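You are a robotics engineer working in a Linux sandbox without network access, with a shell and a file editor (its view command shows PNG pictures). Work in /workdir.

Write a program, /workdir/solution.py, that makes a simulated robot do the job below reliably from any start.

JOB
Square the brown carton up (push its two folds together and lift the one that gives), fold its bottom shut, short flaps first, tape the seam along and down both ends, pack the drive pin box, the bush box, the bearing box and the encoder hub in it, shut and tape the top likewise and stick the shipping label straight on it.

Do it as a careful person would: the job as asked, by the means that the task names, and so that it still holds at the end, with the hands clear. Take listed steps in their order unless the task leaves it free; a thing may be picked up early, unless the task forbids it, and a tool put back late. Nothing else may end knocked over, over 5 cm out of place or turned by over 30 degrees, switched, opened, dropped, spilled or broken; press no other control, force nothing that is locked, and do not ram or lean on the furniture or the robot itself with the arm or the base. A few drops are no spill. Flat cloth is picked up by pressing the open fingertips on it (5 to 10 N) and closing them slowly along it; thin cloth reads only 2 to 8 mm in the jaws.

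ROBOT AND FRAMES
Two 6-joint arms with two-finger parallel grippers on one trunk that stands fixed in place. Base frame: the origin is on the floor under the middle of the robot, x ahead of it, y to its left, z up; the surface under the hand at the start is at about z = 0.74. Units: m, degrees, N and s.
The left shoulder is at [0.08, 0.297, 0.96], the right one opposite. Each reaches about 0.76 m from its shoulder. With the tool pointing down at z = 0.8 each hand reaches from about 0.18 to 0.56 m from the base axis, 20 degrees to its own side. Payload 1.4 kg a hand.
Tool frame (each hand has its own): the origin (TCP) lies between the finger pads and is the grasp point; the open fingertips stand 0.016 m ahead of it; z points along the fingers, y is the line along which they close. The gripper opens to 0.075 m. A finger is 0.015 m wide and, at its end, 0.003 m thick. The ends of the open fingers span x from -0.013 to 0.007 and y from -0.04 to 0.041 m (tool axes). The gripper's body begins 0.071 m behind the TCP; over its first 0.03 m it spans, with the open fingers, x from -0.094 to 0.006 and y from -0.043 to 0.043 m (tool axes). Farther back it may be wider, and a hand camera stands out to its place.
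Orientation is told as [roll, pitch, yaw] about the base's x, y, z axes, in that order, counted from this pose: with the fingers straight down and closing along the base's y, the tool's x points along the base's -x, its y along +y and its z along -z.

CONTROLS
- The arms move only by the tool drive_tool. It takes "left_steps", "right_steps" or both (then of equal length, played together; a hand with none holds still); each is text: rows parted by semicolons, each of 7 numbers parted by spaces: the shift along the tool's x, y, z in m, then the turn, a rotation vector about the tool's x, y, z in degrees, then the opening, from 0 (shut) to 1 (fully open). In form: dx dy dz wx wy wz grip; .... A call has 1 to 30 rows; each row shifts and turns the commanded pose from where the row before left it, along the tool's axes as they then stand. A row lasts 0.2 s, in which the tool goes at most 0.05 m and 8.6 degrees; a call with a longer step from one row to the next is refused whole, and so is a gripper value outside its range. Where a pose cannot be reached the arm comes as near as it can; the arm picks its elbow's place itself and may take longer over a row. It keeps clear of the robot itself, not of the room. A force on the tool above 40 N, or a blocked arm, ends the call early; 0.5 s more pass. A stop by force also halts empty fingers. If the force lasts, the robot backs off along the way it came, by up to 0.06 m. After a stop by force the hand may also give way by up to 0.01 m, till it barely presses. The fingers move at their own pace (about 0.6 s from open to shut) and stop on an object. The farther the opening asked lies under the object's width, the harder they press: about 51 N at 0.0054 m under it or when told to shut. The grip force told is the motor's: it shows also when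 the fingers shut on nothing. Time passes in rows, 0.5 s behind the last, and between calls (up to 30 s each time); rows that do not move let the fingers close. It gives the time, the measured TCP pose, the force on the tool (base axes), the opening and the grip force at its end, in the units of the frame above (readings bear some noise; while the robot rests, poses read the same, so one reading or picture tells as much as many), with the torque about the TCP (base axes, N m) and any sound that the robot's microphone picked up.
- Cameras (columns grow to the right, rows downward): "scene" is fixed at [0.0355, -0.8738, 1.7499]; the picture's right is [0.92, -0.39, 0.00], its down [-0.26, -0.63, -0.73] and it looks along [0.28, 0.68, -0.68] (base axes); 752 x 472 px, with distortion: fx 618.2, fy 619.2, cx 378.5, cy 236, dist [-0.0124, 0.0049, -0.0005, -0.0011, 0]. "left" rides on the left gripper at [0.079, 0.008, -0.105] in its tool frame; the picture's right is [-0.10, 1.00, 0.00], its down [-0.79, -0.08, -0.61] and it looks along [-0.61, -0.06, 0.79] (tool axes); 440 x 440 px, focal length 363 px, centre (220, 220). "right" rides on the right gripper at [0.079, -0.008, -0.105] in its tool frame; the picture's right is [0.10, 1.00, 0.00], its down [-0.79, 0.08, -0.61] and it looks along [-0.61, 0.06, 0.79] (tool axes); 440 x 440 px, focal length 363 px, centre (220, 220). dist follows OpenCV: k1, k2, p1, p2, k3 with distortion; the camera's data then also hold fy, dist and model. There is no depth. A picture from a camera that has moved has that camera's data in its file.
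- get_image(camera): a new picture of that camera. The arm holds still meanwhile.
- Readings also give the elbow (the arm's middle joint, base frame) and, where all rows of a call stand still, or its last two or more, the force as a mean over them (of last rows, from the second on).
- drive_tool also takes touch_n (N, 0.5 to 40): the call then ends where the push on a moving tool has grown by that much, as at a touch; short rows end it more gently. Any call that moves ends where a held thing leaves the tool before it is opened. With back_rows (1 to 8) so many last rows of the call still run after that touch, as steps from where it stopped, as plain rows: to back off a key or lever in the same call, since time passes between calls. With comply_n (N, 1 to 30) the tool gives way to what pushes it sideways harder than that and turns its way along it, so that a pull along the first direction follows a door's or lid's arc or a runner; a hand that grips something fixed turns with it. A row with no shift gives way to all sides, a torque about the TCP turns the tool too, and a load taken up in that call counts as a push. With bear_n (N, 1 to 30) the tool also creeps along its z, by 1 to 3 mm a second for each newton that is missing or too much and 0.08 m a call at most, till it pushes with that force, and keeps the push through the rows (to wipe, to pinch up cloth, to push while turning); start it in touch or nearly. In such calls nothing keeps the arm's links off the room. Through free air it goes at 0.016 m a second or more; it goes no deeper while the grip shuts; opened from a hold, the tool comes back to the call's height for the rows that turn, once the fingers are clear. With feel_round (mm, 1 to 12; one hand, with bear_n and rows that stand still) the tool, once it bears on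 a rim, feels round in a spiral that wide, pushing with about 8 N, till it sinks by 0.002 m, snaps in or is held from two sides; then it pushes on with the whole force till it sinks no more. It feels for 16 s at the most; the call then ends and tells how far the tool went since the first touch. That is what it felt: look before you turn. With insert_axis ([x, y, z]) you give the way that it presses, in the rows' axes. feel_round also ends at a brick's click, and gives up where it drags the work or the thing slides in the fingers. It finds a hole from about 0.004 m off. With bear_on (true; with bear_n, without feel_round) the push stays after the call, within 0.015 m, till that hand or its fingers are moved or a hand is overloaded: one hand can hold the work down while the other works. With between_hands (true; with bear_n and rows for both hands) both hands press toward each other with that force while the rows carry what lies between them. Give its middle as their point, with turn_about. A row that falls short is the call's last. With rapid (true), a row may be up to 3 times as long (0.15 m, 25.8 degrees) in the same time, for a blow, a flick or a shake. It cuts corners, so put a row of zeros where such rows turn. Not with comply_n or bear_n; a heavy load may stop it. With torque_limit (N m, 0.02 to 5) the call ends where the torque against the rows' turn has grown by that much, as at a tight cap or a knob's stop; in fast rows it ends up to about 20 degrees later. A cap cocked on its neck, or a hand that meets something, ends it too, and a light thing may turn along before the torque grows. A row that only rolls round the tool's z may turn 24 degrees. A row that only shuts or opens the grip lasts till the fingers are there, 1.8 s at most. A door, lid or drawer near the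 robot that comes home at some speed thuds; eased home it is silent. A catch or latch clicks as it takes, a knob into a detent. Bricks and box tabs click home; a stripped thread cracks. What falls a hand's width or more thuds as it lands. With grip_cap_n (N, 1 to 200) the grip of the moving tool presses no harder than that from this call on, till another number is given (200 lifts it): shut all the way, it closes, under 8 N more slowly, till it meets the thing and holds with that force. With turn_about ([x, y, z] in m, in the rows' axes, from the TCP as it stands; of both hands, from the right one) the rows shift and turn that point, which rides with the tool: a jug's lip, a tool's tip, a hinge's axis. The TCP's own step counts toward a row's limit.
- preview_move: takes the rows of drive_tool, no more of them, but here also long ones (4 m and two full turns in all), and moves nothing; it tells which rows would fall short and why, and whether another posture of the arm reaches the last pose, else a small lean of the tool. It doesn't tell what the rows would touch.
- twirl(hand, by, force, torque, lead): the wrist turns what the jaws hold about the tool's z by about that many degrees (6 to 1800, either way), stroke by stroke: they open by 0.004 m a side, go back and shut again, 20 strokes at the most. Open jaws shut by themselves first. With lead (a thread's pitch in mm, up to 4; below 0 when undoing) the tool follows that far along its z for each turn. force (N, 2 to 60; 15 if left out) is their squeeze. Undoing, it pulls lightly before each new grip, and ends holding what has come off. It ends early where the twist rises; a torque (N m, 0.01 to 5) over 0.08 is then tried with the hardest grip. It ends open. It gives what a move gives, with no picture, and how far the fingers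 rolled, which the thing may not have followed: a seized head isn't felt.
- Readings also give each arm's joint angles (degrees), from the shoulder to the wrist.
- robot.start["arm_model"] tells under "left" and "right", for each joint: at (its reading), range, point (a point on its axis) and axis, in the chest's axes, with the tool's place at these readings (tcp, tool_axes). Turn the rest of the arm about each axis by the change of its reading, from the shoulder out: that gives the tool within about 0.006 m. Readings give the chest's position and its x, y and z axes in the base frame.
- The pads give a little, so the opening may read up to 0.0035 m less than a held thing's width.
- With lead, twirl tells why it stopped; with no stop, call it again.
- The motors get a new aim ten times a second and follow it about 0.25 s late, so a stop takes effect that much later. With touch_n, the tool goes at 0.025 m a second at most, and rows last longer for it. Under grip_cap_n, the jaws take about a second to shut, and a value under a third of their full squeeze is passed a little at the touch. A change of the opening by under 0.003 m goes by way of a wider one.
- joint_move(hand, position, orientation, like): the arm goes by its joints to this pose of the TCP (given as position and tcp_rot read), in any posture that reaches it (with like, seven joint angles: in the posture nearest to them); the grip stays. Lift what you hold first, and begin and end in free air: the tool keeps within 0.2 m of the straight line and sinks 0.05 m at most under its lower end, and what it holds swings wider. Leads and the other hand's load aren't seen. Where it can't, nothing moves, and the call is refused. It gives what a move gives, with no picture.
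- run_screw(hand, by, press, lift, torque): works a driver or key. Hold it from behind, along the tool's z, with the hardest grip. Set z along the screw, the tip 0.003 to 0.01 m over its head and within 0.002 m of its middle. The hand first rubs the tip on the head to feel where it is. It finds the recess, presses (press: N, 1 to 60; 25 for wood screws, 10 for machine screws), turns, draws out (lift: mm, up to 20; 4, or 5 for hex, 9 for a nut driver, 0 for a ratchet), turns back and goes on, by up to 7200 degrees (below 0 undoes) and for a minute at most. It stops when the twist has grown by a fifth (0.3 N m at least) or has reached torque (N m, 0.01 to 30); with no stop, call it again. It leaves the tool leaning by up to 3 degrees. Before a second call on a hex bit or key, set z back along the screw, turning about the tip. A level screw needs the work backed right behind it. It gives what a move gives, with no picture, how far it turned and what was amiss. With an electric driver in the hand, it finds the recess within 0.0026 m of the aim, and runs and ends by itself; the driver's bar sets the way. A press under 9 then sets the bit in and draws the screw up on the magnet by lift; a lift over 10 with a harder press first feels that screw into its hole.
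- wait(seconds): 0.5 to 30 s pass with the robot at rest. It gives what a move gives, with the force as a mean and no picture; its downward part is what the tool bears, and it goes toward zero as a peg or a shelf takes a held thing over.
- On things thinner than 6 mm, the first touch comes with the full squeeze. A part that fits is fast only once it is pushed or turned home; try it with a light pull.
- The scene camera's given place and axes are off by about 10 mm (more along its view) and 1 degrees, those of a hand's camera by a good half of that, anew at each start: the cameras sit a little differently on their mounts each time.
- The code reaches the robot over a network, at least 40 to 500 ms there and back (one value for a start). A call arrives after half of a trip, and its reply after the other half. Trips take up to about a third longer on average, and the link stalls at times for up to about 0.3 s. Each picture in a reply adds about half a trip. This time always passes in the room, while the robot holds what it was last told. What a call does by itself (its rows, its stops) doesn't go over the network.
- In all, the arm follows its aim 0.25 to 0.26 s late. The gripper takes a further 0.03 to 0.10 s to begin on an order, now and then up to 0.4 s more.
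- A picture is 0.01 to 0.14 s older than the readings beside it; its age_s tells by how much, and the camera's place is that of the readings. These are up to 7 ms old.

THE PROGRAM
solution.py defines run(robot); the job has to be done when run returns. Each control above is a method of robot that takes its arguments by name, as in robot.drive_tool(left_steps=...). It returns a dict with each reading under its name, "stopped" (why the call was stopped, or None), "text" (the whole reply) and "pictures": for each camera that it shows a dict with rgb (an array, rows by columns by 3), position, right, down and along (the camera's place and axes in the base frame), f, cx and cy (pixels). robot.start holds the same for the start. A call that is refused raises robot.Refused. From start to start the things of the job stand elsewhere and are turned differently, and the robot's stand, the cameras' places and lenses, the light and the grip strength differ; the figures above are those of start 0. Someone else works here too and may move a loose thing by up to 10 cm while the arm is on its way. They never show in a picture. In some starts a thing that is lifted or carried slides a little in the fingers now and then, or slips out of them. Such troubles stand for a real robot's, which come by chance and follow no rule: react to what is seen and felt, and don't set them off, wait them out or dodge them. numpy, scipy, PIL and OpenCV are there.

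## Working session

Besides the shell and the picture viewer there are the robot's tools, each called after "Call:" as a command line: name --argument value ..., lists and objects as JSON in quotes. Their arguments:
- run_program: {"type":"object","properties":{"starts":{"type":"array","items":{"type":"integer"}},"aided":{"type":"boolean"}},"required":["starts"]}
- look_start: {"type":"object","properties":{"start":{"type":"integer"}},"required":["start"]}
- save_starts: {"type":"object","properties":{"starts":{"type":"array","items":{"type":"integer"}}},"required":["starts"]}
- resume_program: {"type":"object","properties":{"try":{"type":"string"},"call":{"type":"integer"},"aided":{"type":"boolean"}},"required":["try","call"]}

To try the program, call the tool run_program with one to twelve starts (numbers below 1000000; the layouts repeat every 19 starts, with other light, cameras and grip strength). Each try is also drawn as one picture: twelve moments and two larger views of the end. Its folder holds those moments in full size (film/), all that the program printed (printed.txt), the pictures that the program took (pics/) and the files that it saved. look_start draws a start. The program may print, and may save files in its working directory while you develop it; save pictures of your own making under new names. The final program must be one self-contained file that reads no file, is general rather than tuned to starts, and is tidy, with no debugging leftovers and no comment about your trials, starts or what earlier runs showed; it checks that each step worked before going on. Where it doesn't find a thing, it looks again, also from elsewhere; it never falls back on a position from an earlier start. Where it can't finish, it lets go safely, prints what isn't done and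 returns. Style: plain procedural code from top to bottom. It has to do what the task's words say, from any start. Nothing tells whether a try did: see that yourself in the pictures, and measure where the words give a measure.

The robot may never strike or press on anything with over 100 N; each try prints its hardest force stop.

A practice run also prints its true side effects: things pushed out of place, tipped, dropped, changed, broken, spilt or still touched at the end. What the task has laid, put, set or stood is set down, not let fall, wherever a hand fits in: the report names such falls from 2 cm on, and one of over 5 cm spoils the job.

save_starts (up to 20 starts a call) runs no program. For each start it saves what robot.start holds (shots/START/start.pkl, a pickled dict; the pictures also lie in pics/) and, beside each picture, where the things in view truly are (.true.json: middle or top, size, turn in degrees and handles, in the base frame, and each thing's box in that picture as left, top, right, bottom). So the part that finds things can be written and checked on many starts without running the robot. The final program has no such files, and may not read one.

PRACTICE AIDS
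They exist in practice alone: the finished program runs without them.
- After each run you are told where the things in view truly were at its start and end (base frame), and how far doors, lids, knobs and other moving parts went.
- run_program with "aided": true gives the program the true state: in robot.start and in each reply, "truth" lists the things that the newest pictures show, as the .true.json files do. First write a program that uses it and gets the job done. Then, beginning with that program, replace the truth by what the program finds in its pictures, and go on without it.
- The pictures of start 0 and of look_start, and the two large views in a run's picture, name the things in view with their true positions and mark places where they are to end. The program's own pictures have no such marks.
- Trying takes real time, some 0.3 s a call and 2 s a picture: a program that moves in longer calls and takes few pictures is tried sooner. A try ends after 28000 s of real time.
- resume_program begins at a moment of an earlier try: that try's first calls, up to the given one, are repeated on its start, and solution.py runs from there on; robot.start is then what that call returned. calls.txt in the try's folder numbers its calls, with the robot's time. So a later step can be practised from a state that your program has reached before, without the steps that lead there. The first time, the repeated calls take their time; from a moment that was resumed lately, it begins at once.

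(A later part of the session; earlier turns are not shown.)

```bash
cd /workdir; cat dev/a_arm.py dev/b_room.py
```

```text
import numpy as np
import cv2
from scipy.spatial.distance import cdist
from scipy.spatial.transform import Rotation

HANDS = ('left', 'right')
X, Y, Z = np.eye(3)
TABLE = 0.74
S = {}


class Failed(Exception):
    pass


# ---------------------------------------------------------------- geometry

def rx(a):
    c, s = np.cos(np.radians(a)), np.sin(np.radians(a))
    return np.array([[1, 0, 0], [0, c, -s], [0, s, c]])


def ry(a):
    c, s = np.cos(np.radians(a)), np.sin(np.radians(a))
    return np.array([[c, 0, s], [0, 1, 0], [-s, 0, c]])


def rz(a):
    c, s = np.cos(np.radians(a)), np.sin(np.radians(a))
    return np.array([[c, -s, 0], [s, c, 0], [0, 0, 1]])


def vec(*v):
    return np.array(v, float)


def norm(v):
    return float(np.linalg.norm(v))


def unit(v):
    return np.asarray(v, float) / norm(v)


def cross(a, b):
    return np.array([a[1] * b[2] - a[2] * b[1], a[2] * b[0] - a[0] * b[2], a[0] * b[1] - a[1] * b[0]])


def wrap(a, period=360):
    return (a + period / 2) % period - period / 2


def turn(v):
    """Rotation matrix of a rotation vector in degrees."""
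    return cv2.Rodrigues(np.radians(np.asarray(v, float)))[0]


def turn_of(R):
    return Rotation.from_matrix(R).as_rotvec(degrees=True)


def frame(z, x=None, y=None):
    z = unit(z)
    if x is None:
        x = cross(y, z)
    x = unit(x - z * np.dot(x, z))
    return np.column_stack([x, cross(z, x), z])


def rpy(roll, pitch, yaw):
    return rz(yaw) @ ry(pitch) @ rx(roll) @ np.diag([-1.0, 1, -1])


def between(a, b, t):
    return a[0] + (b[0] - a[0]) * t, a[1] @ turn(turn_of(a[1].T @ b[1]) * t)


# ---------------------------------------------------------------- arm model
# The left arm is worked out as the mirror image of the right one.

LIMITS = np.array([[-148, 173], [-88, 118], [25, 175], [-88, 88], [2, 178], [-118, 118]], float)
SIDE = {'left': np.diag([1.0, -1, 1]), 'right': np.eye(3)}
ROOT = vec(0.06, -0.3, 0.96)
FLANGE = np.array([[0, 0, 1.0], [0, 1, 0], [-1, 0, 0]])
# What calibration finds: the zero errors of the joints, the shift and tilt of each arm's foot, each camera's mount.
ZERO, FOOT, MOUNT = {}, {}, {}
FLEX = vec(0, 0.03, 0.02, 0.43, 0.58, 0.61)     # degrees per N m, beyond the motors
PLAY = vec(0, 0.09, 0, 0.12, 0.13, 0.18)        # degrees
SOFT = vec(0.1, 0.1, 0.2, 4.6, 5.7, 5.7)        # degrees per N m, of the servos


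def set_errors(h, e):
    """e: joint zeros (degrees), shift (mm) and tilt of the foot, shift and turn of the camera."""
    s = SIDE[h][1, 1]
    ZERO[h] = e[:6]
    FOOT[h] = e[6:9] / 1000, rx(e[9]) @ ry(e[10])
    MOUNT[h] = (vec(0.079, -0.008 * s, -0.105) + e[11:14] / 1000,
                frame(vec(-0.609, 0.06 * s, 0.791), x=vec(0.097 * s, 0.995, 0)) @ turn(e[14:17]))


def chain(q):
    """Tool pose, and origins and axes of the joints, of the right arm."""
    R1 = rz(q[0])
    p2 = ROOT + 0.02 * R1[:, 0]
    p3 = p2 + R1 @ ry(q[1])[:, 2] * 0.264
    p4 = p3 + R1 @ ry(q[1] + q[2] - 90) @ vec(0.245, 0, 0.06)
    R4 = R1 @ ry(q[1] + q[2] + q[3] - 90)
    p5 = p4 + 0.074 * R4[:, 0]
    R6 = R4 @ rz(90 - q[4]) @ rx(q[5])
    origins = np.array([ROOT, p2, p3, p4, p5, p5])
    axes = np.array([Z, R1[:, 1], R1[:, 1], R1[:, 1], -R4[:, 2], R6[:, 0]])
    return p5 + R6 @ vec(0.1663, 0, -0.044), R6 @ FLANGE, origins, axes


def solve(p, R):
    """Joint angles of the right arm for a tool pose, or None."""
    w = p - R @ vec(0.044, 0, 0.1663) - ROOT
    q1 = np.degrees(np.arctan2(w[1], w[0]))
    Q = rz(-q1) @ R @ FLANGE.T
    swing = np.degrees(np.arcsin(np.clip(Q[1, 0], -1, 1)))
    pitch = np.arctan2(-Q[2, 0], Q[0, 0])
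    rest = rz(-swing) @ ry(-np.degrees(pitch)) @ Q
    r, z = np.hypot(w[0], w[1]) - 0.02 - 0.074 * np.cos(pitch), w[2] + 0.074 * np.sin(pitch)
    upper, fore = 0.264, np.hypot(0.245, 0.06)
    c = (r * r + z * z - upper ** 2 - fore ** 2) / (2 * upper * fore)
    if abs(c) > 1:
        return None
    bend = np.arccos(c)
    q2 = np.degrees(np.arctan2(r, z) - np.arctan2(fore * np.sin(bend), upper + fore * c))
    q3 = np.degrees(bend + np.arctan2(0.06, 0.245))
    return vec(q1, q2, q3, np.degrees(pitch) - q2 - q3 + 90, 90 - swing,
               np.degrees(np.arctan2(rest[2, 1], rest[1, 1])))


def mirror(h, p, R):
    return SIDE[h] @ p, SIDE[h] @ R @ SIDE[h]


def fk(h, q):
    """True tool pose for true joint angles."""
    p, R = chain(q)[:2]
    shift, tilt = FOOT[h]
    return mirror(h, ROOT + shift + tilt @ (p - ROOT), tilt @ R)


def ik(h, p, R):
    p, R = mirror(h, p, R)
    shift, tilt = FOOT[h]
    return solve(ROOT + tilt.T @ (p - ROOT - shift), tilt.T @ R)


def margin(h, p, R):
    """Degrees that the joints keep from their limits at a pose."""
    q = ik(h, p, R)
    if q is None:
        return -99.0
    q = q - ZERO[h]
    return min((q - LIMITS[:, 0]).min(), (LIMITS[:, 1] - q).min())


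def torques(h, q, force=None, at=None):
    """Joint torques from the arm's own weight, and from its load and an outer force at a tool point."""
    p, R, origins, axes = chain(q)

    def of(F, P):
        return (np.cross(P - origins, F) * axes).sum(1)

    masses = ((1.24, origins[1:3].mean(0), 2), (0.85, origins[2:4].mean(0), 3),
              (0.46, origins[4] - 0.055 * axes[4], 4), (0.35, origins[4], 5), (0.6, p + R @ vec(-0.04, 0, -0.1), 6))
    own = sum(of(-9.81 * m * Z, c) * (np.arange(6) < n) for m, c, n in masses)
    weight, centre = S['load'][h]
    load = of(-weight * Z, p + R @ SIDE[h] @ centre)
    return own, load, 0 * load if force is None else of(SIDE[h] @ force, p + R @ SIDE[h] @ at)


def slack(torque):
    return FLEX * torque + PLAY * np.tanh(torque / 0.05)


def reading(h):
    return np.array(S['reply'][h + '_position'], float), rpy(*S['reply'][h + '_tcp_rot'])


def joints(h):
    q = solve(*mirror(h, *reading(h)))
    told = np.array(S['reply'][h + '_joint angles'])[[0, 1, 3, 4, 5, 6]]
    return told if q is None or np.abs(q - told).max() > 3 else q


def bent_joints(h):
    """Joint angles with what the links yield under the present load."""
    q = joints(h)
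    own, load, _ = torques(h, q)
    sent = solve(*mirror(h, *S['sent'][h]))
    if sent is not None:
        give = (q - sent)[3:]
        bent = np.sign(give) * np.maximum(np.abs(give) - 0.5, 0) / SOFT[3:]
        load[3:] = np.where(np.abs(bent - load[3:]) < 0.2, load[3:], bent)
    return q + slack(own + load)


def pose(h):
    """Where the tool truly is."""
    return fk(h, bent_joints(h) + ZERO[h])


def point(h, at):
    p, R = pose(h)
    return p + R @ at


def order(h, p, R, push=None, at=None):
    """The command that brings the tool truly to a pose while its point 'at' pushes with a force."""
    q = ik(h, p, R)
    if q is None:
        raise Failed('a pose is out of reach of the %s arm' % h)
    own, load, outer = torques(h, q, None if push is None else -push, at)
    return mirror(h, *chain(q - ZERO[h] - slack(own + load + outer) - SOFT * (load + outer))[:2])


# ---------------------------------------------------------------- moving

def begin(robot):
    S.update(robot=robot, reply=robot.start, room={}, load={}, held={}, holding={})
    for h in HANDS:
        set_errors(h, np.zeros(17))
        bear(h, None)
    S['sent'] = {h: reading(h) for h in HANDS}
    S['goal'] = {h: pose(h) for h in HANDS}
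    S['grip'] = {h: min(1.0, gap(h) / 0.075) for h in HANDS}


def bear(h, name, weight=0.0, centre=0 * Z, balls=np.zeros((0, 4))):
    """Notes what a hand holds: its weight, its middle and its bulk in the tool's axes."""
    S['holding'][h], S['load'][h], S['held'][h] = name, (weight, centre), balls


def gap(h):
    return S['reply'][h + '_finger_gap']


def resync(h):
    """After a stop, give the arm an absolute command again: the pose where it stands."""
    S['sent'][h] = reading(h)
    S['goal'][h] = pose(h)
    r = S['reply']
    try:
        S['reply'] = S['robot'].joint_move(hand=h, position=list(r[h + '_position']), like=list(r[h + '_joint angles']),
                                           orientation=list(r[h + '_tcp_rot']))
    except S['robot'].Refused as e:
        print(e)


def drive(paths, grips=None, step=0.04, swing=7.0, hold=0, **options):
    """Lead the hands through equally many waypoints (p, R) or (p, R, push, at)."""
    grips = {h: (grips or {}).get(h, S['grip'][h]) for h in paths}
    last = {h: S['sent'][h] for h in paths}
    rows = {h: [] for h in paths}
    for points in zip(*paths.values()):
        aim = {h: order(h, *w) for h, w in zip(paths, points)}
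        n = int(max(max(norm(aim[h][0] - last[h][0]) / step, norm(turn_of(last[h][1].T @ aim[h][1])) / swing)
                    for h in paths)) + 1
        for h in paths:
            rows[h] += [between(last[h], aim[h], (i + 1) / n) for i in range(n)]
        last = aim
    for h in paths:
        rows[h] += [last[h]] * hold
    for first in range(0, len(rows[h]), 30):
        text = {}
        for h in paths:
            lines = []
            for p, R in rows[h][first:first + 30]:
                p0, R0 = S['sent'][h]
                lines.append('%.6f %.6f %.6f %.4f %.4f %.4f %.4f' % (*(R0.T @ (p - p0)), *turn_of(R0.T @ R), grips[h]))
                S['sent'][h] = p, R
            text[h + '_steps'] = '; '.join(lines)
            S['grip'][h] = grips[h]
        S['reply'] = S['robot'].drive_tool(**text, **options)
        if S['reply']['stopped'] or 'short' in S['reply']['text']:
            trouble = S['reply']['stopped'] or 'a move fell short'
            for h in HANDS:
                resync(h)
            raise Failed(trouble)
    for h in paths:
        S['goal'][h] = paths[h][-1][:2]


def go(left=None, right=None, grips=None, **options):
    """Straight move of one or both hands."""
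    aim = {h: w for h, w in zip(HANDS, (left, right)) if w is not None}
    drive({h: [w] for h, w in aim.items()}, grips, **options)


def both(path_of, **options):
    drive({h: path_of(h) for h in HANDS}, **options)


def tip(P, R, at, push=None):
    """The waypoint at which a point of the tool is at P."""
    return P - R @ at, R, push, at


def shifted(w, by):
    return w[0] + by, w[1]


def grip(h, opening, **options):
    S['grip'][h] = opening
    S['reply'] = S['robot'].drive_tool(**{h + '_steps': '0 0 0 0 0 0 %.4f' % opening}, **options)


def pause(seconds=0.5):
    S['reply'] = S['robot'].wait(seconds=seconds)


# ---------------------------------------------------------------- keeping clear
# Arms and what they hold are sets of balls (x, y, z, radius); the room is a set of boxes (middle, axes, half sizes).

FINGER = np.array([(0.005, 0.003, 0.015), (0.005, 0.006, 0), (0.005, 0.009, -0.015), (0.005, 0.016, -0.03),
                   (0.005, 0.023, -0.045), (0.005, 0.03, -0.06), (-0.01, 0.003, 0.015), (-0.021, 0.005, 0.003),
                   (-0.032, 0.007, -0.01), (-0.044, 0.01, -0.023), (-0.055, 0.013, -0.035), (-0.078, 0.018, -0.052),
                   (-0.1, 0.022, -0.062), (-0.05, 0.03, -0.065)])
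PALM = np.array([(x, y, -0.083, 0.013) for x in (-0.088, -0.065, -0.04, -0.01) for y in (-0.033, 0, 0.033)]
                + [(-0.044, 0, z, 0.031) for z in (-0.11, -0.13, -0.15, -0.17, -0.185)]
                + [(x, 0, -0.125, 0.009) for x in (0, 0.02, 0.04, 0.06)] + [(0.086, 0, -0.118, 0.02)])
TRUNK = (vec(0, 0, 0.87), np.eye(3), vec(0.125, 0.4, 0.027))
OTHER = {'left': 'right', 'right': 'left'}


def moved(balls, p, R):
    return np.column_stack([balls[:, :3] @ R.T + p, balls[:, 3]])


def body(h, q, opening):
    """Balls of the hand with its load, and of the arm from the wrist back to the shoulder."""
    jaw = np.vstack([FINGER, FINGER * (1, 0, 1)]) + 0.0375 * opening * Y
    jaws = np.column_stack([np.vstack([jaw, jaw * (1, -1, 1)]), np.full(2 * len(jaw), 0.001)])
    p, R, (_, p2, p3, p4, p5, _), axes = chain(q)
    elbow = p3 + 0.06 * rz(q[0]) @ ry(q[1] + q[2] - 90)[:, 2]
    arm = [(*(p5 - 0.065 * axes[4]), 0.04), (*((p4 + p5) / 2 - 0.04 * axes[4]), 0.035), (*p4, 0.038), (*p3, 0.05)]
    arm += [(*(p4 + t * (elbow - p4)), 0.035) for t in (0.15, 0.32, 0.49, 0.66, 0.83, 1)]
    arm += [(*(p2 + t * (p3 - p2)), 0.04) for t in (0.8, 0.6, 0.4, 0.2, 0)] + [(*(p2 - 0.04 * Z), 0.045)]
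    shift, tilt = FOOT[h]
    foot = SIDE[h] @ (ROOT + shift - tilt @ ROOT), SIDE[h] @ tilt
    tool = foot[0] + foot[1] @ p, foot[1] @ R @ SIDE[h]
    return moved(np.vstack([jaws, PALM, S['held'][h]]), *tool), moved(np.array(arm), *foot)


def box_gap(balls, boxes):
    if not boxes:
        return 1.0
    middle, axes, half = (np.array(part) for part in zip(*boxes))
    d = np.abs((balls[:, :3] - middle[:, None]) @ axes) - half[:, None]
    return (np.linalg.norm(np.maximum(d, 0), axis=2) + np.minimum(d.max(axis=2), 0) - balls[:, 3]).min()


def ball_gap(a, b):
    return (cdist(a[:, :3], b[:, :3]) - a[:, 3:] - b[:, 3]).min()


def obstacles(*but):
    return [box for name, boxes in S['room'].items() if name not in but for box in boxes]


def other_arm(h):
    o = OTHER[h]
    return np.vstack(body(o, joints(o) + ZERO[o], S['grip'][o]))


def clearance(h, q, opening, boxes, other=None, floor=TABLE):
    hand, arm = body(h, q, opening)
    front = np.vstack([hand, arm[:10]])
    return min(box_gap(front, boxes), box_gap(front[:len(hand) + 3], [TRUNK]), ball_gap(hand, arm[10:]),
               (front[:, 2] - front[:, 3]).min() - floor, 1 if other is None else ball_gap(front, other) - 0.012)


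def rating(h, poses, opening, boxes, room=0.012):
    """1 or a little more if the arm has ample room in all these poses, under 0 if it has none."""
    free = min(margin(h, *w[:2]) for w in poses)
    if free < 0:
        return -9.0
    gaps = [clearance(h, ik(h, *w[:2]), opening, boxes, floor=0) for w in poses]
    return min(1, free / 12, min(gaps) / room) + free / 1000


def route(h, goal, opening):
    """Joint angles along a free way to a pose."""
    start, end = ik(h, *S['goal'][h]), ik(h, *goal[:2])
    if end is None:
        raise Failed('a pose is out of reach of the %s arm' % h)
    boxes, other = obstacles(), other_arm(h)
    ends = [clearance(h, q, opening, boxes, other) for q in (start, end)]
    steps = np.arange(1, 24)
    wanted = np.minimum(0.03, np.minimum(ends[0] + 0.003 * steps, ends[1] + 0.003 * steps[::-1]) - 0.004)

    def judge(vias):
        corners = np.array([start, *vias, end])
        length = np.cumsum([0, *np.abs(np.diff(corners, axis=0)).max(axis=1) + 0.01])
        way = np.column_stack([np.interp(steps / 24 * length[-1], length, joint) for joint in corners.T])
        gaps = np.array([clearance(h, q, opening, boxes, other) for q in way])
        lack = np.maximum(wanted - gaps, 0)
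        return lack.sum() + 5e-5 * length[-1], lack.max(), gaps.min(), corners

    chance = np.random.default_rng(0)
    best = judge([start + (end - start) * t for t in (1 / 3, 2 / 3)])
    for attempt in range(400):
        if best[1] < 0.002 + 0.004 * (attempt // 100):
            break
        spread = chance.choice([4, 10, 25])
        vias = best[3][1:3] + spread * (chance.normal(size=(2, 6)) * chance.integers(0, 2, (2, 1)) + chance.normal(size=6) / 2)
        best = min(best, judge(np.clip(vias, LIMITS[:, 0] + 6, LIMITS[:, 1] - 6)), key=lambda b: b[0])
    if best[2] < min(0.004, *ends) - 0.006:
        raise Failed('no free way for the %s arm' % h)
    return [a + (b - a) * t for a, b in zip(best[3], best[3][1:])
            for t in np.linspace(0, 1, int(np.abs(b - a).max() / 5) + 2)[1:]]


def travel(left=None, right=None, opening=None):
    """Take the hands, one after the other, through free air to these poses."""
    for h, goal in zip(HANDS, (left, right)):
        if goal is not None:
            wide = S['grip'][h] if opening is None else opening
            drive({h: [fk(h, q) for q in route(h, goal, max(wide, S['grip'][h]))]}, {h: wide}, step=0.049, swing=8.5)
```

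```bash
cd /workdir; cat dev/d_see.py
```

```text
# ---------------------------------------------------------------- seeing
# Colours are told by log(red / green) and log(green / blue), counted from those of the table.

SHADES = [('table', 0, 0), ('table', -0.05, 0.045), ('brown', 0.41, 0.18), ('brown', 0.5, 0.3), ('orange', 0.62, 0.55),
          ('orange', 0.62, 0.85), ('red', 0.85, -0.08), ('red', 1.4, 0), ('blue', 0, -0.55), ('blue', -0.4, -0.75),
          ('green', -0.3, 0.27), ('grey', 0.21, -0.17), ('grey', 0.21, -0.05)]
COLOURS = ['table', 'brown', 'orange', 'red', 'blue', 'green', 'grey', 'dark', 'hand']
TIPS = np.array([(0.0056, -0.039, 0.0166), (0.0056, 0.039, 0.0166)])
CUBE = np.array([(x, y, z) for x in (-1, 1) for y in (-1, 1) for z in (-1, 1)])


def camera(view):
    """Place and axes (right, down, along) of the camera that took a view."""
    h = view['hand']
    p, R = fk(h, view['joints'] + ZERO[h])
    return p + R @ MOUNT[h][0], R @ MOUNT[h][1]


def to_pixels(view, points, eye, axes):
    c = (points - eye) @ axes
    return c[..., :2] / np.maximum(c[..., 2:], 0.01) * view['f'] + view['centre']


def project(view, points):
    return to_pixels(view, points, *camera(view))


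def rays(view, pixels):
    return np.column_stack([(pixels - view['centre']) / view['f'], np.ones(len(pixels))])


def on_level(view, pixels, z):
    """Where the rays through these pixels meet a level plane."""
    eye, axes = camera(view)
    d = rays(view, pixels) @ axes.T
    return eye + d * (z - eye[2]) / np.minimum(d[:, 2:], -0.05)


def fill(image, pixels, value, rim=0):
    hull = cv2.convexHull(np.clip(pixels, -3000, 3000).round().astype(np.int32))
    cv2.fillConvexPoly(image, hull, value)
    if rim:
        cv2.polylines(image, [hull], True, value, 2 * rim)


def chroma(view):
    smooth = cv2.GaussianBlur(view['rgb'].astype(np.float32), (0, 0), 0.8)
    logs = np.log(smooth + 6)
    return logs[..., 0] - logs[..., 1], logs[..., 1] - logs[..., 2], smooth.max(axis=2)


def table_colour(views):
    """The table is what these views show most of among the greenish colours."""
    a, b, light = np.stack([chroma(v) for v in views], axis=1)[:, :, ::4, ::4].reshape(3, -1)
    green = (b - a > 0.2) & (b - a < 0.7) & (light > 50)
    if green.sum() < 2000:
        raise Failed('the table is not to be seen')
    green &= np.abs(a - np.percentile(a[green], 15)) < 0.12
    return [np.median(c[green]) for c in (a, b, light)]


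def sort_colours(view):
    """Gives each pixel of a view its colour's number, and its brightness against the table's."""
    a, b, light = chroma(view)
    a0, b0, usual = S['table'][view['hand']]
    table = (np.hypot(a - a0, b - b0) < 0.08) & (light > 50)
    view['light'] = light / (np.median(light[table]) if table.sum() > 2000 else usual)
    nearest = np.argmin([(a - a0 - sa) ** 2 + (b - b0 - sb) ** 2 for _, sa, sb in SHADES], axis=0)
    colour = np.array([COLOURS.index(s[0]) for s in SHADES], np.uint8)[nearest]
    colour[view['light'] < np.where(colour == COLOURS.index('grey'), 0.6, 0.3)] = COLOURS.index('dark')
    jaw = np.vstack([FINGER, FINGER * (1, 0, 1)]) + view['gap'] / 2 * Y
    for part in (jaw, jaw * (1, -1, 1), CUBE * (0.056, 0.09, 0.012) + (-0.044, 0, -0.078)):
        fill(colour, to_pixels(view, part, *MOUNT[view['hand']]), COLOURS.index('hand'), 5)
    view.update(colour=colour, outlines={})


def mask(view, colour):
    if colour == 'white':
        return mask(view, 'grey') & (view['light'] > 1.15)
    return view['colour'] == COLOURS.index(colour)


def sample(image, pixels, how=cv2.INTER_LINEAR):
    return cv2.remap(image, np.asarray(pixels, np.float32), None, how, borderMode=cv2.BORDER_REPLICATE)


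def outline(view, colour):
    """Points (u, v, and the outward normal) where a colour borders on the table; for white, also on what is dark."""
    if colour not in view['outlines']:
        outside = mask(view, 'table')
        if colour == 'white':
            outside |= (view['light'] < 1) & ~mask(view, 'hand')
        inside = cv2.morphologyEx(mask(view, colour).astype(np.uint8), cv2.MORPH_OPEN, np.ones((3, 3)))
        contours = cv2.findContours(inside, cv2.RETR_EXTERNAL, cv2.CHAIN_APPROX_NONE)[0]
        p = np.vstack([np.zeros((1, 2))] + [c[::4, 0] for c in contours if len(c) > 30])
        soft = cv2.GaussianBlur(inside.astype(np.float32), (0, 0), 2.5)
        n = -sample(np.dstack(np.gradient(soft)[::-1]), p[None])[0]
        n = n / (np.linalg.norm(n, axis=1, keepdims=True) + 1e-9)
        along = p[:, None] + np.arange(-3, 6)[:, None] * n[:, None]
        good = sample(outside.astype(np.uint8), along[:, -2:], cv2.INTER_NEAREST).all(axis=1)
        good &= (along > 2).all(axis=(1, 2)) & (along < len(inside) - 3).all(axis=(1, 2))
        profile = sample(view['rgb'].astype(np.float32), along)
        if colour == 'white':
            profile = profile.mean(axis=2, keepdims=True)
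        else:
            profile = profile - profile.mean(axis=2, keepdims=True)
        step = profile[:, :1] - profile[:, -1:]
        share = np.clip(((profile - profile[:, -1:]) * step).sum(2) / ((step ** 2).sum(2) + 1e-6), 0, 1)
        view['outlines'][colour] = np.hstack([p + (share.sum(1)[:, None] - 3.5) * n, n])[good]
    return view['outlines'][colour]


def silhouette(view, pieces):
    """Points (u, v, normal) round a set of convex pieces as a view shows them, and the two corners that each lies between."""
    eye, axes = camera(view)
    found, hulls, first = [np.zeros((0, 7))], [], 0
    for k, piece in enumerate(pieces):
        if ((piece - eye) @ axes[:, 2]).min() > 0.02:
            uv = to_pixels(view, piece, eye, axes)
            a = cv2.convexHull(uv.astype(np.float32), returnPoints=False)[:, 0]
            b = np.roll(a, -1)
            length = np.linalg.norm(uv[b] - uv[a], axis=1) + 1e-9
            normal = (uv[b] - uv[a])[:, ::-1] * (1, -1) / length[:, None]
            count = np.clip(length / 4, 1, 200).astype(int)
            i = np.repeat(np.arange(len(a)), count)
            t = (np.arange(len(i)) - np.repeat(np.cumsum(count) - count, count) + 0.5) / count[i]
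            found.append(np.column_stack([uv[a[i]] + t[:, None] * (uv[b] - uv[a])[i], normal[i], first + a[i], first + b[i], 0 * i + k]))
            hulls.append((k, normal, (uv[a] * normal).sum(1)))
        first += len(piece)
    found = np.vstack(found)
    found = found[(np.abs(found[:, :2] - view['centre']) < 300).all(axis=1)]
    for k, normal, reach in hulls:
        found = found[(found[:, 6] == k) | ((found[:, :2] @ normal.T - reach).max(axis=1) > -0.5)]
    return found


def pair_up(view, shape, reach):
    """For the seen outline points within reach of a shape's: their rays, and the numbers of the corners of their edge."""
    pairs, first = [np.zeros((0, 5))], 0
    for colour, pieces in shape.items():
        seen = outline(view, colour)
        model = silhouette(view, pieces) if len(seen) else []
        if len(model):
            d = cdist(seen[:, :2], model[:, :2]) + 1000 * (seen[:, 2:] @ model[:, 2:4].T < 0.8)
            pairs.append(np.hstack([rays(view, seen[:, :2]), first + model[d.argmin(axis=1), 4:6]])[d.min(axis=1) < reach])
        first += sum(len(piece) for piece in pieces)
    return np.vstack(pairs)


def misses(view, eye, axes, shape, pairs):
    """Pixels by which paired outline points miss their edges."""
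    corners = (np.vstack([piece for pieces in shape.values() for piece in pieces]) - eye) @ axes
    lines = np.cross(corners[pairs[:, 3].astype(int)], corners[pairs[:, 4].astype(int)])
    return view['f'] * (lines * pairs[:, :3]).sum(1) / (np.hypot(lines[:, 0], lines[:, 1]) + 1e-12)


def improve(residuals, x, guess, spread, scale):
    """One robust Gauss-Newton step; 'guess' and 'spread' tell what was known before."""
    r = residuals(x)
    J = np.column_stack([(residuals(x + 1e-3 * d) - r) / 1e-3 for d in np.diag(spread)])
    w = 1 / (1 + (r / scale) ** 2) / (4 + scale ** 2)
    return x - spread * np.linalg.solve((J.T * w) @ J + np.eye(len(x)), (J.T * w) @ r + (x - guess) / spread)


def block(middle, axes, half):
    return middle + CUBE * half @ axes.T


def drum(middle, axes, radius, half):
    a = np.radians(np.arange(0, 360, 15))
    return middle + np.array([(radius * np.cos(t), radius * np.sin(t), z) for t in a for z in (-half, half)]) @ axes.T


def find_tips(h, views):
    """Pixels of the two open fingertips."""
    bright = cv2.resize(np.max([v['light'] for v in views], axis=0), None, fx=4, fy=4)
    seen = []
    for u, v in to_pixels(views[0], TIPS, *MOUNT[h]):
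        left, top = max(0, int(4 * (u - 60))), int(4 * (v - 60))
        patch = bright[top:top + 560, left:left + 480]
        dark = patch < (np.percentile(patch, 5) + np.percentile(patch[:200], 30)) / 2
        _, parts, stats, _ = cv2.connectedComponentsWithStats(dark.astype(np.uint8))
        rows, columns = np.nonzero(parts == 1 + stats[1:, cv2.CC_STAT_AREA].argmax())
        seen.append(vec(left + columns[rows < rows.min() + 12].mean() + 0.5, top + rows.min()) / 4 - 0.5)
    return np.array(seen)


def look(h):
    pause()
    picture = S['robot'].get_image(camera=h)['pictures'][h]
    view = dict(hand=h, rgb=np.asarray(picture['rgb']), f=picture['f'], centre=vec(picture['cx'], picture['cy']) - 0.5,
                gap=gap(h), joints=bent_joints(h))
    if h in S['table']:
        sort_colours(view)
    return view


def fit(views, shape_at, guess, spread, reaches=(40, 20, 10, 5, 3)):
    """The numbers for which a shape lies best on the outlines seen."""
    x, cameras = guess, [camera(v) for v in views]
    for reach in reaches:
        pairs = [pair_up(v, shape_at(x), reach) for v in views]

        def residuals(y):
            shape = shape_at(y)
            return np.concatenate([misses(v, *c, shape, p) for v, c, p in zip(views, cameras, pairs)])

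        x = improve(residuals, x, guess, spread, reach / 4)
    return x


def agreement(views, shape):
    """How many points of a shape's outline the views bear out (in the direction with the fewest), and how many they gainsay."""
    good = bad = 0
    for view in views:
        normals = [np.zeros((1, 2))]
        for colour, pieces in shape.items():
            s = silhouette(view, pieces)
            s = s[(np.abs(s[:, :2] - view['centre']) < 212).all(axis=1)]
            (u0, v0), (u1, v1) = ((s[:, :2] + d * s[:, 2:4]).round().astype(int).T for d in (-4, 4))
            own, table = mask(view, colour), mask(view, 'table')
            normals.append(s[own[v0, u0] & ~own[v1, u1] & ~mask(view, 'hand')[v1, u1], 2:4])
            bad += (table[v0, u0] | own[v0, u0] & own[v1, u1]).sum()
        normals = np.vstack(normals)
        good += 2 * np.linalg.eigvalsh(normals.T @ normals)[0]
    return good, bad


CELL = 0.005
GRID = np.stack(np.meshgrid(np.arange(0.05, 1.0, CELL), np.arange(-0.95, 0.7, CELL)), axis=2)


def from_above(views, colour, z):
    """For each cell of the grid at a height, the share of the views that show a colour there."""
    shown, seen = 0, 0.01
    for view in views:
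        pixels = project(view, np.dstack([GRID, np.full(GRID.shape[:2], z)]))
        free = sample(mask(view, 'hand').astype(np.float32), pixels) < 0.5
        free &= (np.abs(pixels - view['centre']) < 218).all(axis=2)
        shown, seen = shown + free * sample(mask(view, colour).astype(np.float32), pixels), seen + free
    return (shown / (seen + 0.3)).astype(np.float32)


def table_top(views):
    """The outline of the table top."""
    top = cv2.morphologyEx((from_above(views, 'table', TABLE) > 0.4).astype(np.uint8), cv2.MORPH_OPEN, np.ones((7, 7)))
    return cv2.convexHull(GRID[top > 0].astype(np.float32))


def likely_places(views, shape_at, yaws, count=3):
    """The places (x, y, yaw) where the views, taken from above, look most like a shape."""
    maps, scores, within_table = {}, [], np.zeros(GRID.shape[:2], np.float32)
    fill(within_table, (S['table top'][:, 0] - GRID[0, 0]) / CELL, 1)
    for yaw in yaws:
        score = 0
        for colour, pieces in shape_at(vec(0, 0, yaw)).items():
            corners = np.vstack(pieces)
            if colour not in maps:
                level = corners[:, 2].mean() if np.ptp(corners[:, 2]) < 0.08 else TABLE
                maps[colour] = [within_table * from_above(views, c, level) for c in (colour, 'table')]
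            own, table = maps[colour]
            half = int(np.abs(corners[:, :2]).max() / CELL) + 8
            inner = np.zeros((2 * half + 1,) * 2, np.uint8)
            fill(inner, corners[:, :2] / CELL + half, 1)
            ring = cv2.dilate(inner, np.ones((13, 13))) - cv2.dilate(inner, np.ones((5, 5)))
            within = cv2.filter2D(own - 0.2 * table, -1, inner / inner.sum())
            score = score + within * (1 + cv2.filter2D(table - own, -1, ring / ring.sum()))
        scores.append(score)
    best, places = np.max(scores, axis=0), []
    for _ in range(count):
        cell = np.unravel_index(best.argmax(), best.shape)
        places.append(vec(*GRID[cell], yaws[np.argmax([s[cell] for s in scores])]))
        best[np.linalg.norm(GRID - GRID[cell], axis=2) < 0.04] = -9
    return places
```

```bash
cd /workdir; cat dev/e_things.py
```

```text
# ---------------------------------------------------------------- the things
# A thing's place is (x, y, yaw); its shape is a set of convex pieces for each of its colours.
# The opened carton's place goes on with the angle between its walls and those of its eight flaps.

PARTS = {'drive pin box': ('green', vec(0.075, 0.042, 0.03)), 'bush box': ('red', vec(0.075, 0.05, 0.03)),
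         'bearing box': ('blue', vec(0.052, 0.052, 0.02)), 'encoder hub': ('grey', vec(0.054, 0.054, 0.026))}
BULK = {'flat carton': [(0, -0.085, 0.137, 0.205, 0.014)],                 # middle, half sizes, height
        'tape gun': [(-0.088, -0.017, 0.064, 0.01, 0.045), (0.037, 0.01, 0.05, 0.05, 0.058), (0.117, -0.035, 0.04, 0.025, 0.055)],
        'label': [(0.026, 0, 0.059, 0.06, 0.075), (-0.045, 0, 0.012, 0.038, 0.076)],
        'leaflet': [(0.016 * i, 0, 0.097 - 0.016 * i, 0.21, 0.066 * (i + 1)) for i in range(4)],
        **{name: [(0, 0, size[0] / 2, size[1] / 2, size[2])] for name, (_, size) in PARTS.items()}}
YAWS = {'flat carton': range(-50, 51, 10), 'carton': range(-30, 61, 15), 'tape gun': range(-180, 180, 12),
        'label': range(-60, 61, 15), 'leaflet': range(-20, 21, 10), 'drive pin box': range(0, 180, 20),
        'bush box': range(0, 180, 20), 'bearing box': range(0, 90, 15), 'encoder hub': [0]}
LOOSE = vec(0.03, 0.03, 20)
LYING, INVERTED, LYING_SHUT, UPRIGHT = 90, 180, 270, 360      # how far the carton is tipped from upright
BOTTOM, TOP = slice(4, 8), slice(8, 12)                       # its flaps in its place: left, right and the long ones
RIM = {INVERTED: TABLE + 0.188, UPRIGHT: TABLE + 0.105}


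def placed(at, z=0.0):
    return vec(at[0], at[1], TABLE + z), rz(at[2])


def on(at, relative, z=0.0):
    """A pose given from a thing's place."""
    o, C = placed(at, z)
    return o + C @ relative[0], C @ relative[1]


def flat_shape(at):
    """The flat carton's place is the middle of the long wall that lies on the table."""
    o, C = placed(at)
    pieces = []
    for y0, z0, y1, z1 in ((0.12, 0, -0.12, 0), (-0.12, 0, -0.29, 0.0065), (0.12, 0.004, -0.05, 0.0105), (-0.05, 0.0105, -0.29, 0.0105)):
        for reach, inset in ((0.0505, 0), (0.1367 if z0 == z1 else 0.133, 0.0035)):
            pieces.append(o + np.array([(x, y, z + t) for x in (-reach, reach) for t in (0, 0.0035)
                                        for y, z in ((y0 - inset, z0), (y1 + inset, z1))]) @ C.T)
    return {'brown': pieces}


def carton_shape(at):
    slant = rz(90 - at[3]) @ X
    walls = [(s * 0.12 * Y, slant, 0.085, s * cross(Z, slant), 0.083) for s in (1, -1)]
    walls += [(s * 0.085 * slant, Y, 0.12, s * X, 0.086) for s in (1, -1)]
    pieces = [np.array([m + 0.0037 * out + s * half * t + z * Z for m, t, half, out, _ in walls
                        for s in (-1, 1) for z in (-0.0505, 0.0505)])]
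    for end, angles in ((-Z, at[BOTTOM]), (Z, at[TOP])):
        for (m, t, half, out, length), a in zip(walls, np.radians(angles)):
            if a < 1.5:
                root = m + 0.0505 * end + 0.003 * (out * np.cos(a) + end * np.sin(a))
                pieces.append(np.array([root + s * (half - 0.0035) * t + r * (end * np.cos(a) - out * np.sin(a))
                                        for s in (-1, 1) for r in (0, length)]))
    o, C = placed(at, RIM[S['tipped']] - TABLE - 0.0505 if S['tipped'] in RIM else 0.085 * slant[0] + 0.0037)
    return {'brown': [o + piece @ (C @ ry(S['tipped'])).T for piece in pieces]}


def gun_shape(o, G):
    return {'orange': [drum(o + G @ vec(0.037, 0.0098, 0.001), G, 0.0535, 0.0245)],
            'red': [block(o + G @ vec(-0.088, -0.017, 0), G, (0.0635, 0.01, 0.0155))]}


def shape_of(name, at):
    if name == 'flat carton':
        return flat_shape(at)
    if name == 'carton':
        return carton_shape(np.concatenate([at, S['at'][name][len(at):]]))
    if name == 'tape gun':
        return gun_shape(*placed(at, 0.029))
    if name == 'label':
        return {'white': [block(*placed(at, 0.075), (0.0572, 0.0383, 0.0001))]}
    if name == 'leaflet':
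        o, C = placed(at)
        return {'grey': [o + np.array([(x, y, z) for x, z in ((-0.0965, 0), (0.03, 0.265), (0.0965, 0)) for y in (-0.21, 0.21)]) @ C.T]}
    colour, size = PARTS[name]
    if name == 'encoder hub':
        return {colour: [drum(*placed(at, 0.004), 0.027, 0.004), drum(*placed(at, 0.013), 0.0125, 0.013)]}
    return {colour: [block(*placed(at, size[2] / 2), size / 2)]}


def boxes_of(name, at):
    o, C = placed(at)
    if name == 'carton':
        corners = (np.vstack(shape_of(name, at)['brown']) - o) @ C
        return [(o + C @ (corners.max(axis=0) + corners.min(axis=0)) / 2, C, np.ptp(corners, axis=0) / 2)]
    return [(o + C @ vec(x, y, height / 2), C, vec(a, b, height / 2)) for x, y, a, b, height in BULK[name]]


def carpet(boxes):
    """Balls that cover the ground of these boxes."""
    balls = []
    for middle, axes, half in boxes:
        xs, ys = (np.linspace(-s, s, int(s / 0.012) + 2) for s in half[:2] - 0.008)
        flat = middle[:2] + np.stack(np.meshgrid(xs, ys), axis=2).reshape(-1, 2) @ axes[:2, :2].T
        balls.append(np.hstack([flat, np.tile((TABLE + 0.012, 0.01), (len(flat), 1))]))
    return np.vstack(balls)


def inland(p):
    """How far a point lies inside the table's edge."""
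    return cv2.pointPolygonTest(S['table top'], (float(p[0]), float(p[1])), True)


def note(name, at):
    S['at'][name] = np.array(at, float)
    S['room'][name] = boxes_of(name, at)


def forget(name):
    S['room'].pop(name, None)


# ---------------------------------------------------------------- finding

SURVEY = {'right': [(38, -6, 86, 68, 76, 91), (47, -9, 151, -8, 78, 93), (-55, 2, 153, 24, 23, 101), (-28, 37, 72, 76, 106, 27),
                    (11, 15, 129, 21, 154, -40), (30, 36, 104, 74, 155, -88), (46, 15, 103, 54, 77, -93),
                    (13, 7, 113, 65, 74, -67), (-42, 17, 115, 66, 56, -1)],
          'left': [(50, 15, 85, 62, 82, 47), (41, -2, 148, -9, 60, 89), (21, 14, 126, 5, 69, 89), (17, 45, 80, 58, 21, 104),
                   (-24, 17, 136, 69, 29, 95), (-35, 13, 132, 68, 26, 36), (52, -5, 85, 69, 101, -61),
                   (26, 26, 92, 57, 82, -101), (64, 4, 136, 59, 139, -45), (15, -18, 108, 76, 90, 0)]}
HOME = {'left': (vec(0.3, 0.38, 0.98), rpy(0, -10, 20)), 'right': (vec(0.3, -0.5, 0.98), rpy(0, -10, -20))}
ERROR_SPREAD = vec(1, 1.5, 1.5, 2.5, 2.5, 2.5, 12, 10, 8, 1.5, 1.5, 6, 6, 6, 0.6, 0.6, 0.6)


def rest(*hands):
    for h in hands:
        if norm(S['goal'][h][0] - HOME[h][0]) > 0.03:
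            travel(**{h: HOME[h]}, opening=None if S['holding'][h] else 1)


def viewpoint(h, target, distance, side):
    """A free pose in which a hand's camera sees a point beyond the fingers, as nearly as may be from a given side."""
    aim = frame(MOUNT[h][1] @ vec(0, -0.25, 1), x=X)
    now, options = ik(h, *S['goal'][h]), []
    for off, azimuth in [(0, 0)] + [(off, a) for off in (12, 24, 40) for a in range(0, 360, 45)]:
        d = frame(side, x=vec(1, 0.03, 0.01)) @ rz(azimuth) @ ry(off) @ Z
        for spin in range(0, 360, 20):
            R = frame(-d, x=vec(0.03, 1, 0.01)) @ rz(spin) @ aim.T
            p = target + distance * d - R @ MOUNT[h][0]
            if d[2] > 0.35 and margin(h, p, R) > 8:
                options.append((off + 0.12 * np.abs(ik(h, p, R) - now).max(), p, R))
    boxes, other = obstacles(), other_arm(h)
    for _, p, R in sorted(options, key=lambda o: o[0]):
        if clearance(h, ik(h, p, R), 1, boxes, other) > 0.025:
            return p, R
    raise Failed('the %s hand finds no place to look from' % h)


def look_at(h, target, distance, side):
    travel(**{h: viewpoint(h, target, distance, side)}, opening=None if S['holding'][h] else 1)
    return look(h)


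def sweep(side):
    """Views of the whole table from above."""
    views = []
    for h, ys in (('left', (0.33, 0.18, 0.03, -0.1)), ('right', (-0.1, -0.28, -0.46, -0.64))):
        rest(OTHER[h])
        for y, x in zip(np.repeat(ys, 2), (0.3, 0.52, 0.52, 0.3) * 2):
            try:
                views.append(look_at(h, vec(x, y, TABLE), 0.36, side))
            except Failed as trouble:
                print(trouble)
    return views


def locate(name, views):
    """Fits a thing to these views, first near its last place, then anywhere. True if they bear it out."""
    def shape_at(at):
        return shape_of(name, at)

    def tried(at, reaches):
        at = np.concatenate([at, S['at'].get(name, at)[len(at):]])
        spread = LOOSE if len(at) == 3 else np.concatenate([LOOSE, [S['leaning']], np.where(at[4:] < 60, 5, 0.001)])
        at = fit(views, shape_at, at, spread, reaches)
        good, bad = agreement(views, shape_at(at))
        return good - (0.3 if name in ('leaflet', 'drive pin box') else 2) * bad, at

    mark, at = tried(S['at'][name], (40, 25, 15, 8, 4, 3)) if name in S['at'] else (0, None)
    if mark < 25:
        mark, at = max((tried(at, (25, 15, 8, 4, 3)) for at in likely_places(views, shape_at, YAWS[name])), key=lambda t: t[0])
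    if mark >= 25:
        note(name, at)
    return mark >= 25


def find(name):
    """Looks for a thing where it was last, from several sides, and then all over the table."""
    views, middle = [], placed(S['at'][name], 0.02)[0]
    h = 'left' if middle[1] > -0.05 else 'right'
    rest(OTHER[h])
    for side, distance in ((Z, 0.3), (vec(-0.5, 0.4, 1), 0.36), (vec(-0.5, -0.4, 1), 0.36)):
        views.append(look_at(h, middle, distance, side))
        if locate(name, views):
            return
    if not locate(name, sweep(vec(-0.2, 0, 1))):
        raise Failed('the %s is not to be seen' % name)


def carton_views(name, turned=0):
    """The carton as each hand sees it from its own side."""
    middle, C, half = S['room'][name][0]
    views = []
    for h in HANDS:
        out = -SIDE[h][1, 1] * C[:, 1]
        if name == 'carton':
            views.append(look_at(h, vec(*middle[:2], TABLE + min(0.1, half[2])), 0.38, rz(turned) @ out + 0.8 * Z))
        else:
            views.append(look_at(h, middle + 0.11 * out, 0.36, rz(turned) @ out + 3 * Z))
    return views


def find_carton(name='carton'):
    views = []
    for turned in (0, 30, -30):
        views += carton_views(name, turned)
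        if locate(name, views):
            return views
    views = sweep(vec(-0.2, 0, 1))
    if not locate(name, views):
        raise Failed('the carton is not to be seen')
    return views


def calibrate(views, places, errors, reaches):
    """Adjusts the errors of both arms and the things' places till all views agree. Gives them and the misfit in pixels."""
    tips = {h: find_tips(h, [v for v in views if v['hand'] == h]) for h in HANDS}
    usual = [solve(vec(x, y, 0.85), rpy(0, 0, 0)) for x, y in ((0.25, -0.15), (0.45, -0.3), (0.25, -0.45))]

    def shapes(x):
        for h, e in zip(HANDS, x[:34].reshape(2, 17)):
            set_errors(h, e)
        return [shape_of(name, at) for name, at in zip(places, x[34:].reshape(-1, 3))]

    def residuals(x):
        all_shapes = shapes(x)
        r = [misses(v, *c, all_shapes[i], p) for v, found in zip(views, pairs) for c in [camera(v)] for i, p in found]
        for h in HANDS:
            r += [(to_pixels(views[0], TIPS, *MOUNT[h]) - tips[h]).ravel()] * 8
            r += [200 * (SIDE[h] @ fk(h, q + ZERO[h])[0] - chain(q)[0]) for q in usual]
        return np.concatenate(r)

    x = np.concatenate([errors, *places.values()])
    guess = np.concatenate([0 * errors, *places.values()])
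    spread = np.concatenate([ERROR_SPREAD] * 2 + [LOOSE] * len(places))
    for reach in reaches:
        all_shapes = shapes(x)
        pairs = [[(i, p) for i, s in enumerate(all_shapes) for p in [pair_up(v, s, reach)] if len(p) > 4] for v in views]
        x = improve(residuals, x, guess, spread, reach / 4)
    shapes(x)
    return x[:34], dict(zip(places, x[34:].reshape(-1, 3)))


def survey():
    """Looks at the table in many postures, calibrates arms and cameras by it, and finds all things."""
    S.update(at={}, table={}, room={'unknown': [(vec(0.45, 0, TABLE), np.eye(3), vec(0.3, 1, 0.085)),
                                                (vec(0.75, -0.28, 0.87), np.eye(3), vec(0.17, 0.38, 0.15))]})
    views = []
    for h, postures in SURVEY.items():
        rest(OTHER[h])
        for q in postures:
            travel(**{h: fk(h, vec(*q))}, opening=1)
            views.append(look(h))
        S['table'][h] = table_colour(views[-len(postures):])
    for view in views:
        sort_colours(view)
    S['table top'] = table_top(views)
    place = likely_places(views, flat_shape, YAWS['flat carton'])[0]
    errors, places = calibrate(views, {'flat carton': place}, np.zeros(34), (60, 40, 25, 15, 8, 5))
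    S['table top'] = table_top(views)
    note('flat carton', places['flat carton'])
    missing = [name for name in (*PARTS, 'tape gun', 'label') if not locate(name, views)]
    errors, places = calibrate(views, S['at'], errors, (8, 5, 3, 3))
    for name, at in places.items():
        note(name, at)
    for h in HANDS:
        S['goal'][h] = pose(h)
        good, bad = agreement([v for v in views if v['hand'] == h], flat_shape(S['at']['flat carton']))
        if good < 150 or bad > 0.12 * good:
            raise Failed('the views of the %s hand do not agree' % h)
    missing += [] if locate('leaflet', views) else ['leaflet']
    for side in (vec(-0.5, 0.3, 1), vec(-0.1, -0.4, 1)):
        views = sweep(side) if missing else views
        missing = [name for name in missing if not locate(name, views)]
    if missing:
        raise Failed('not to be seen: ' + ', '.join(missing))
    forget('unknown')
```

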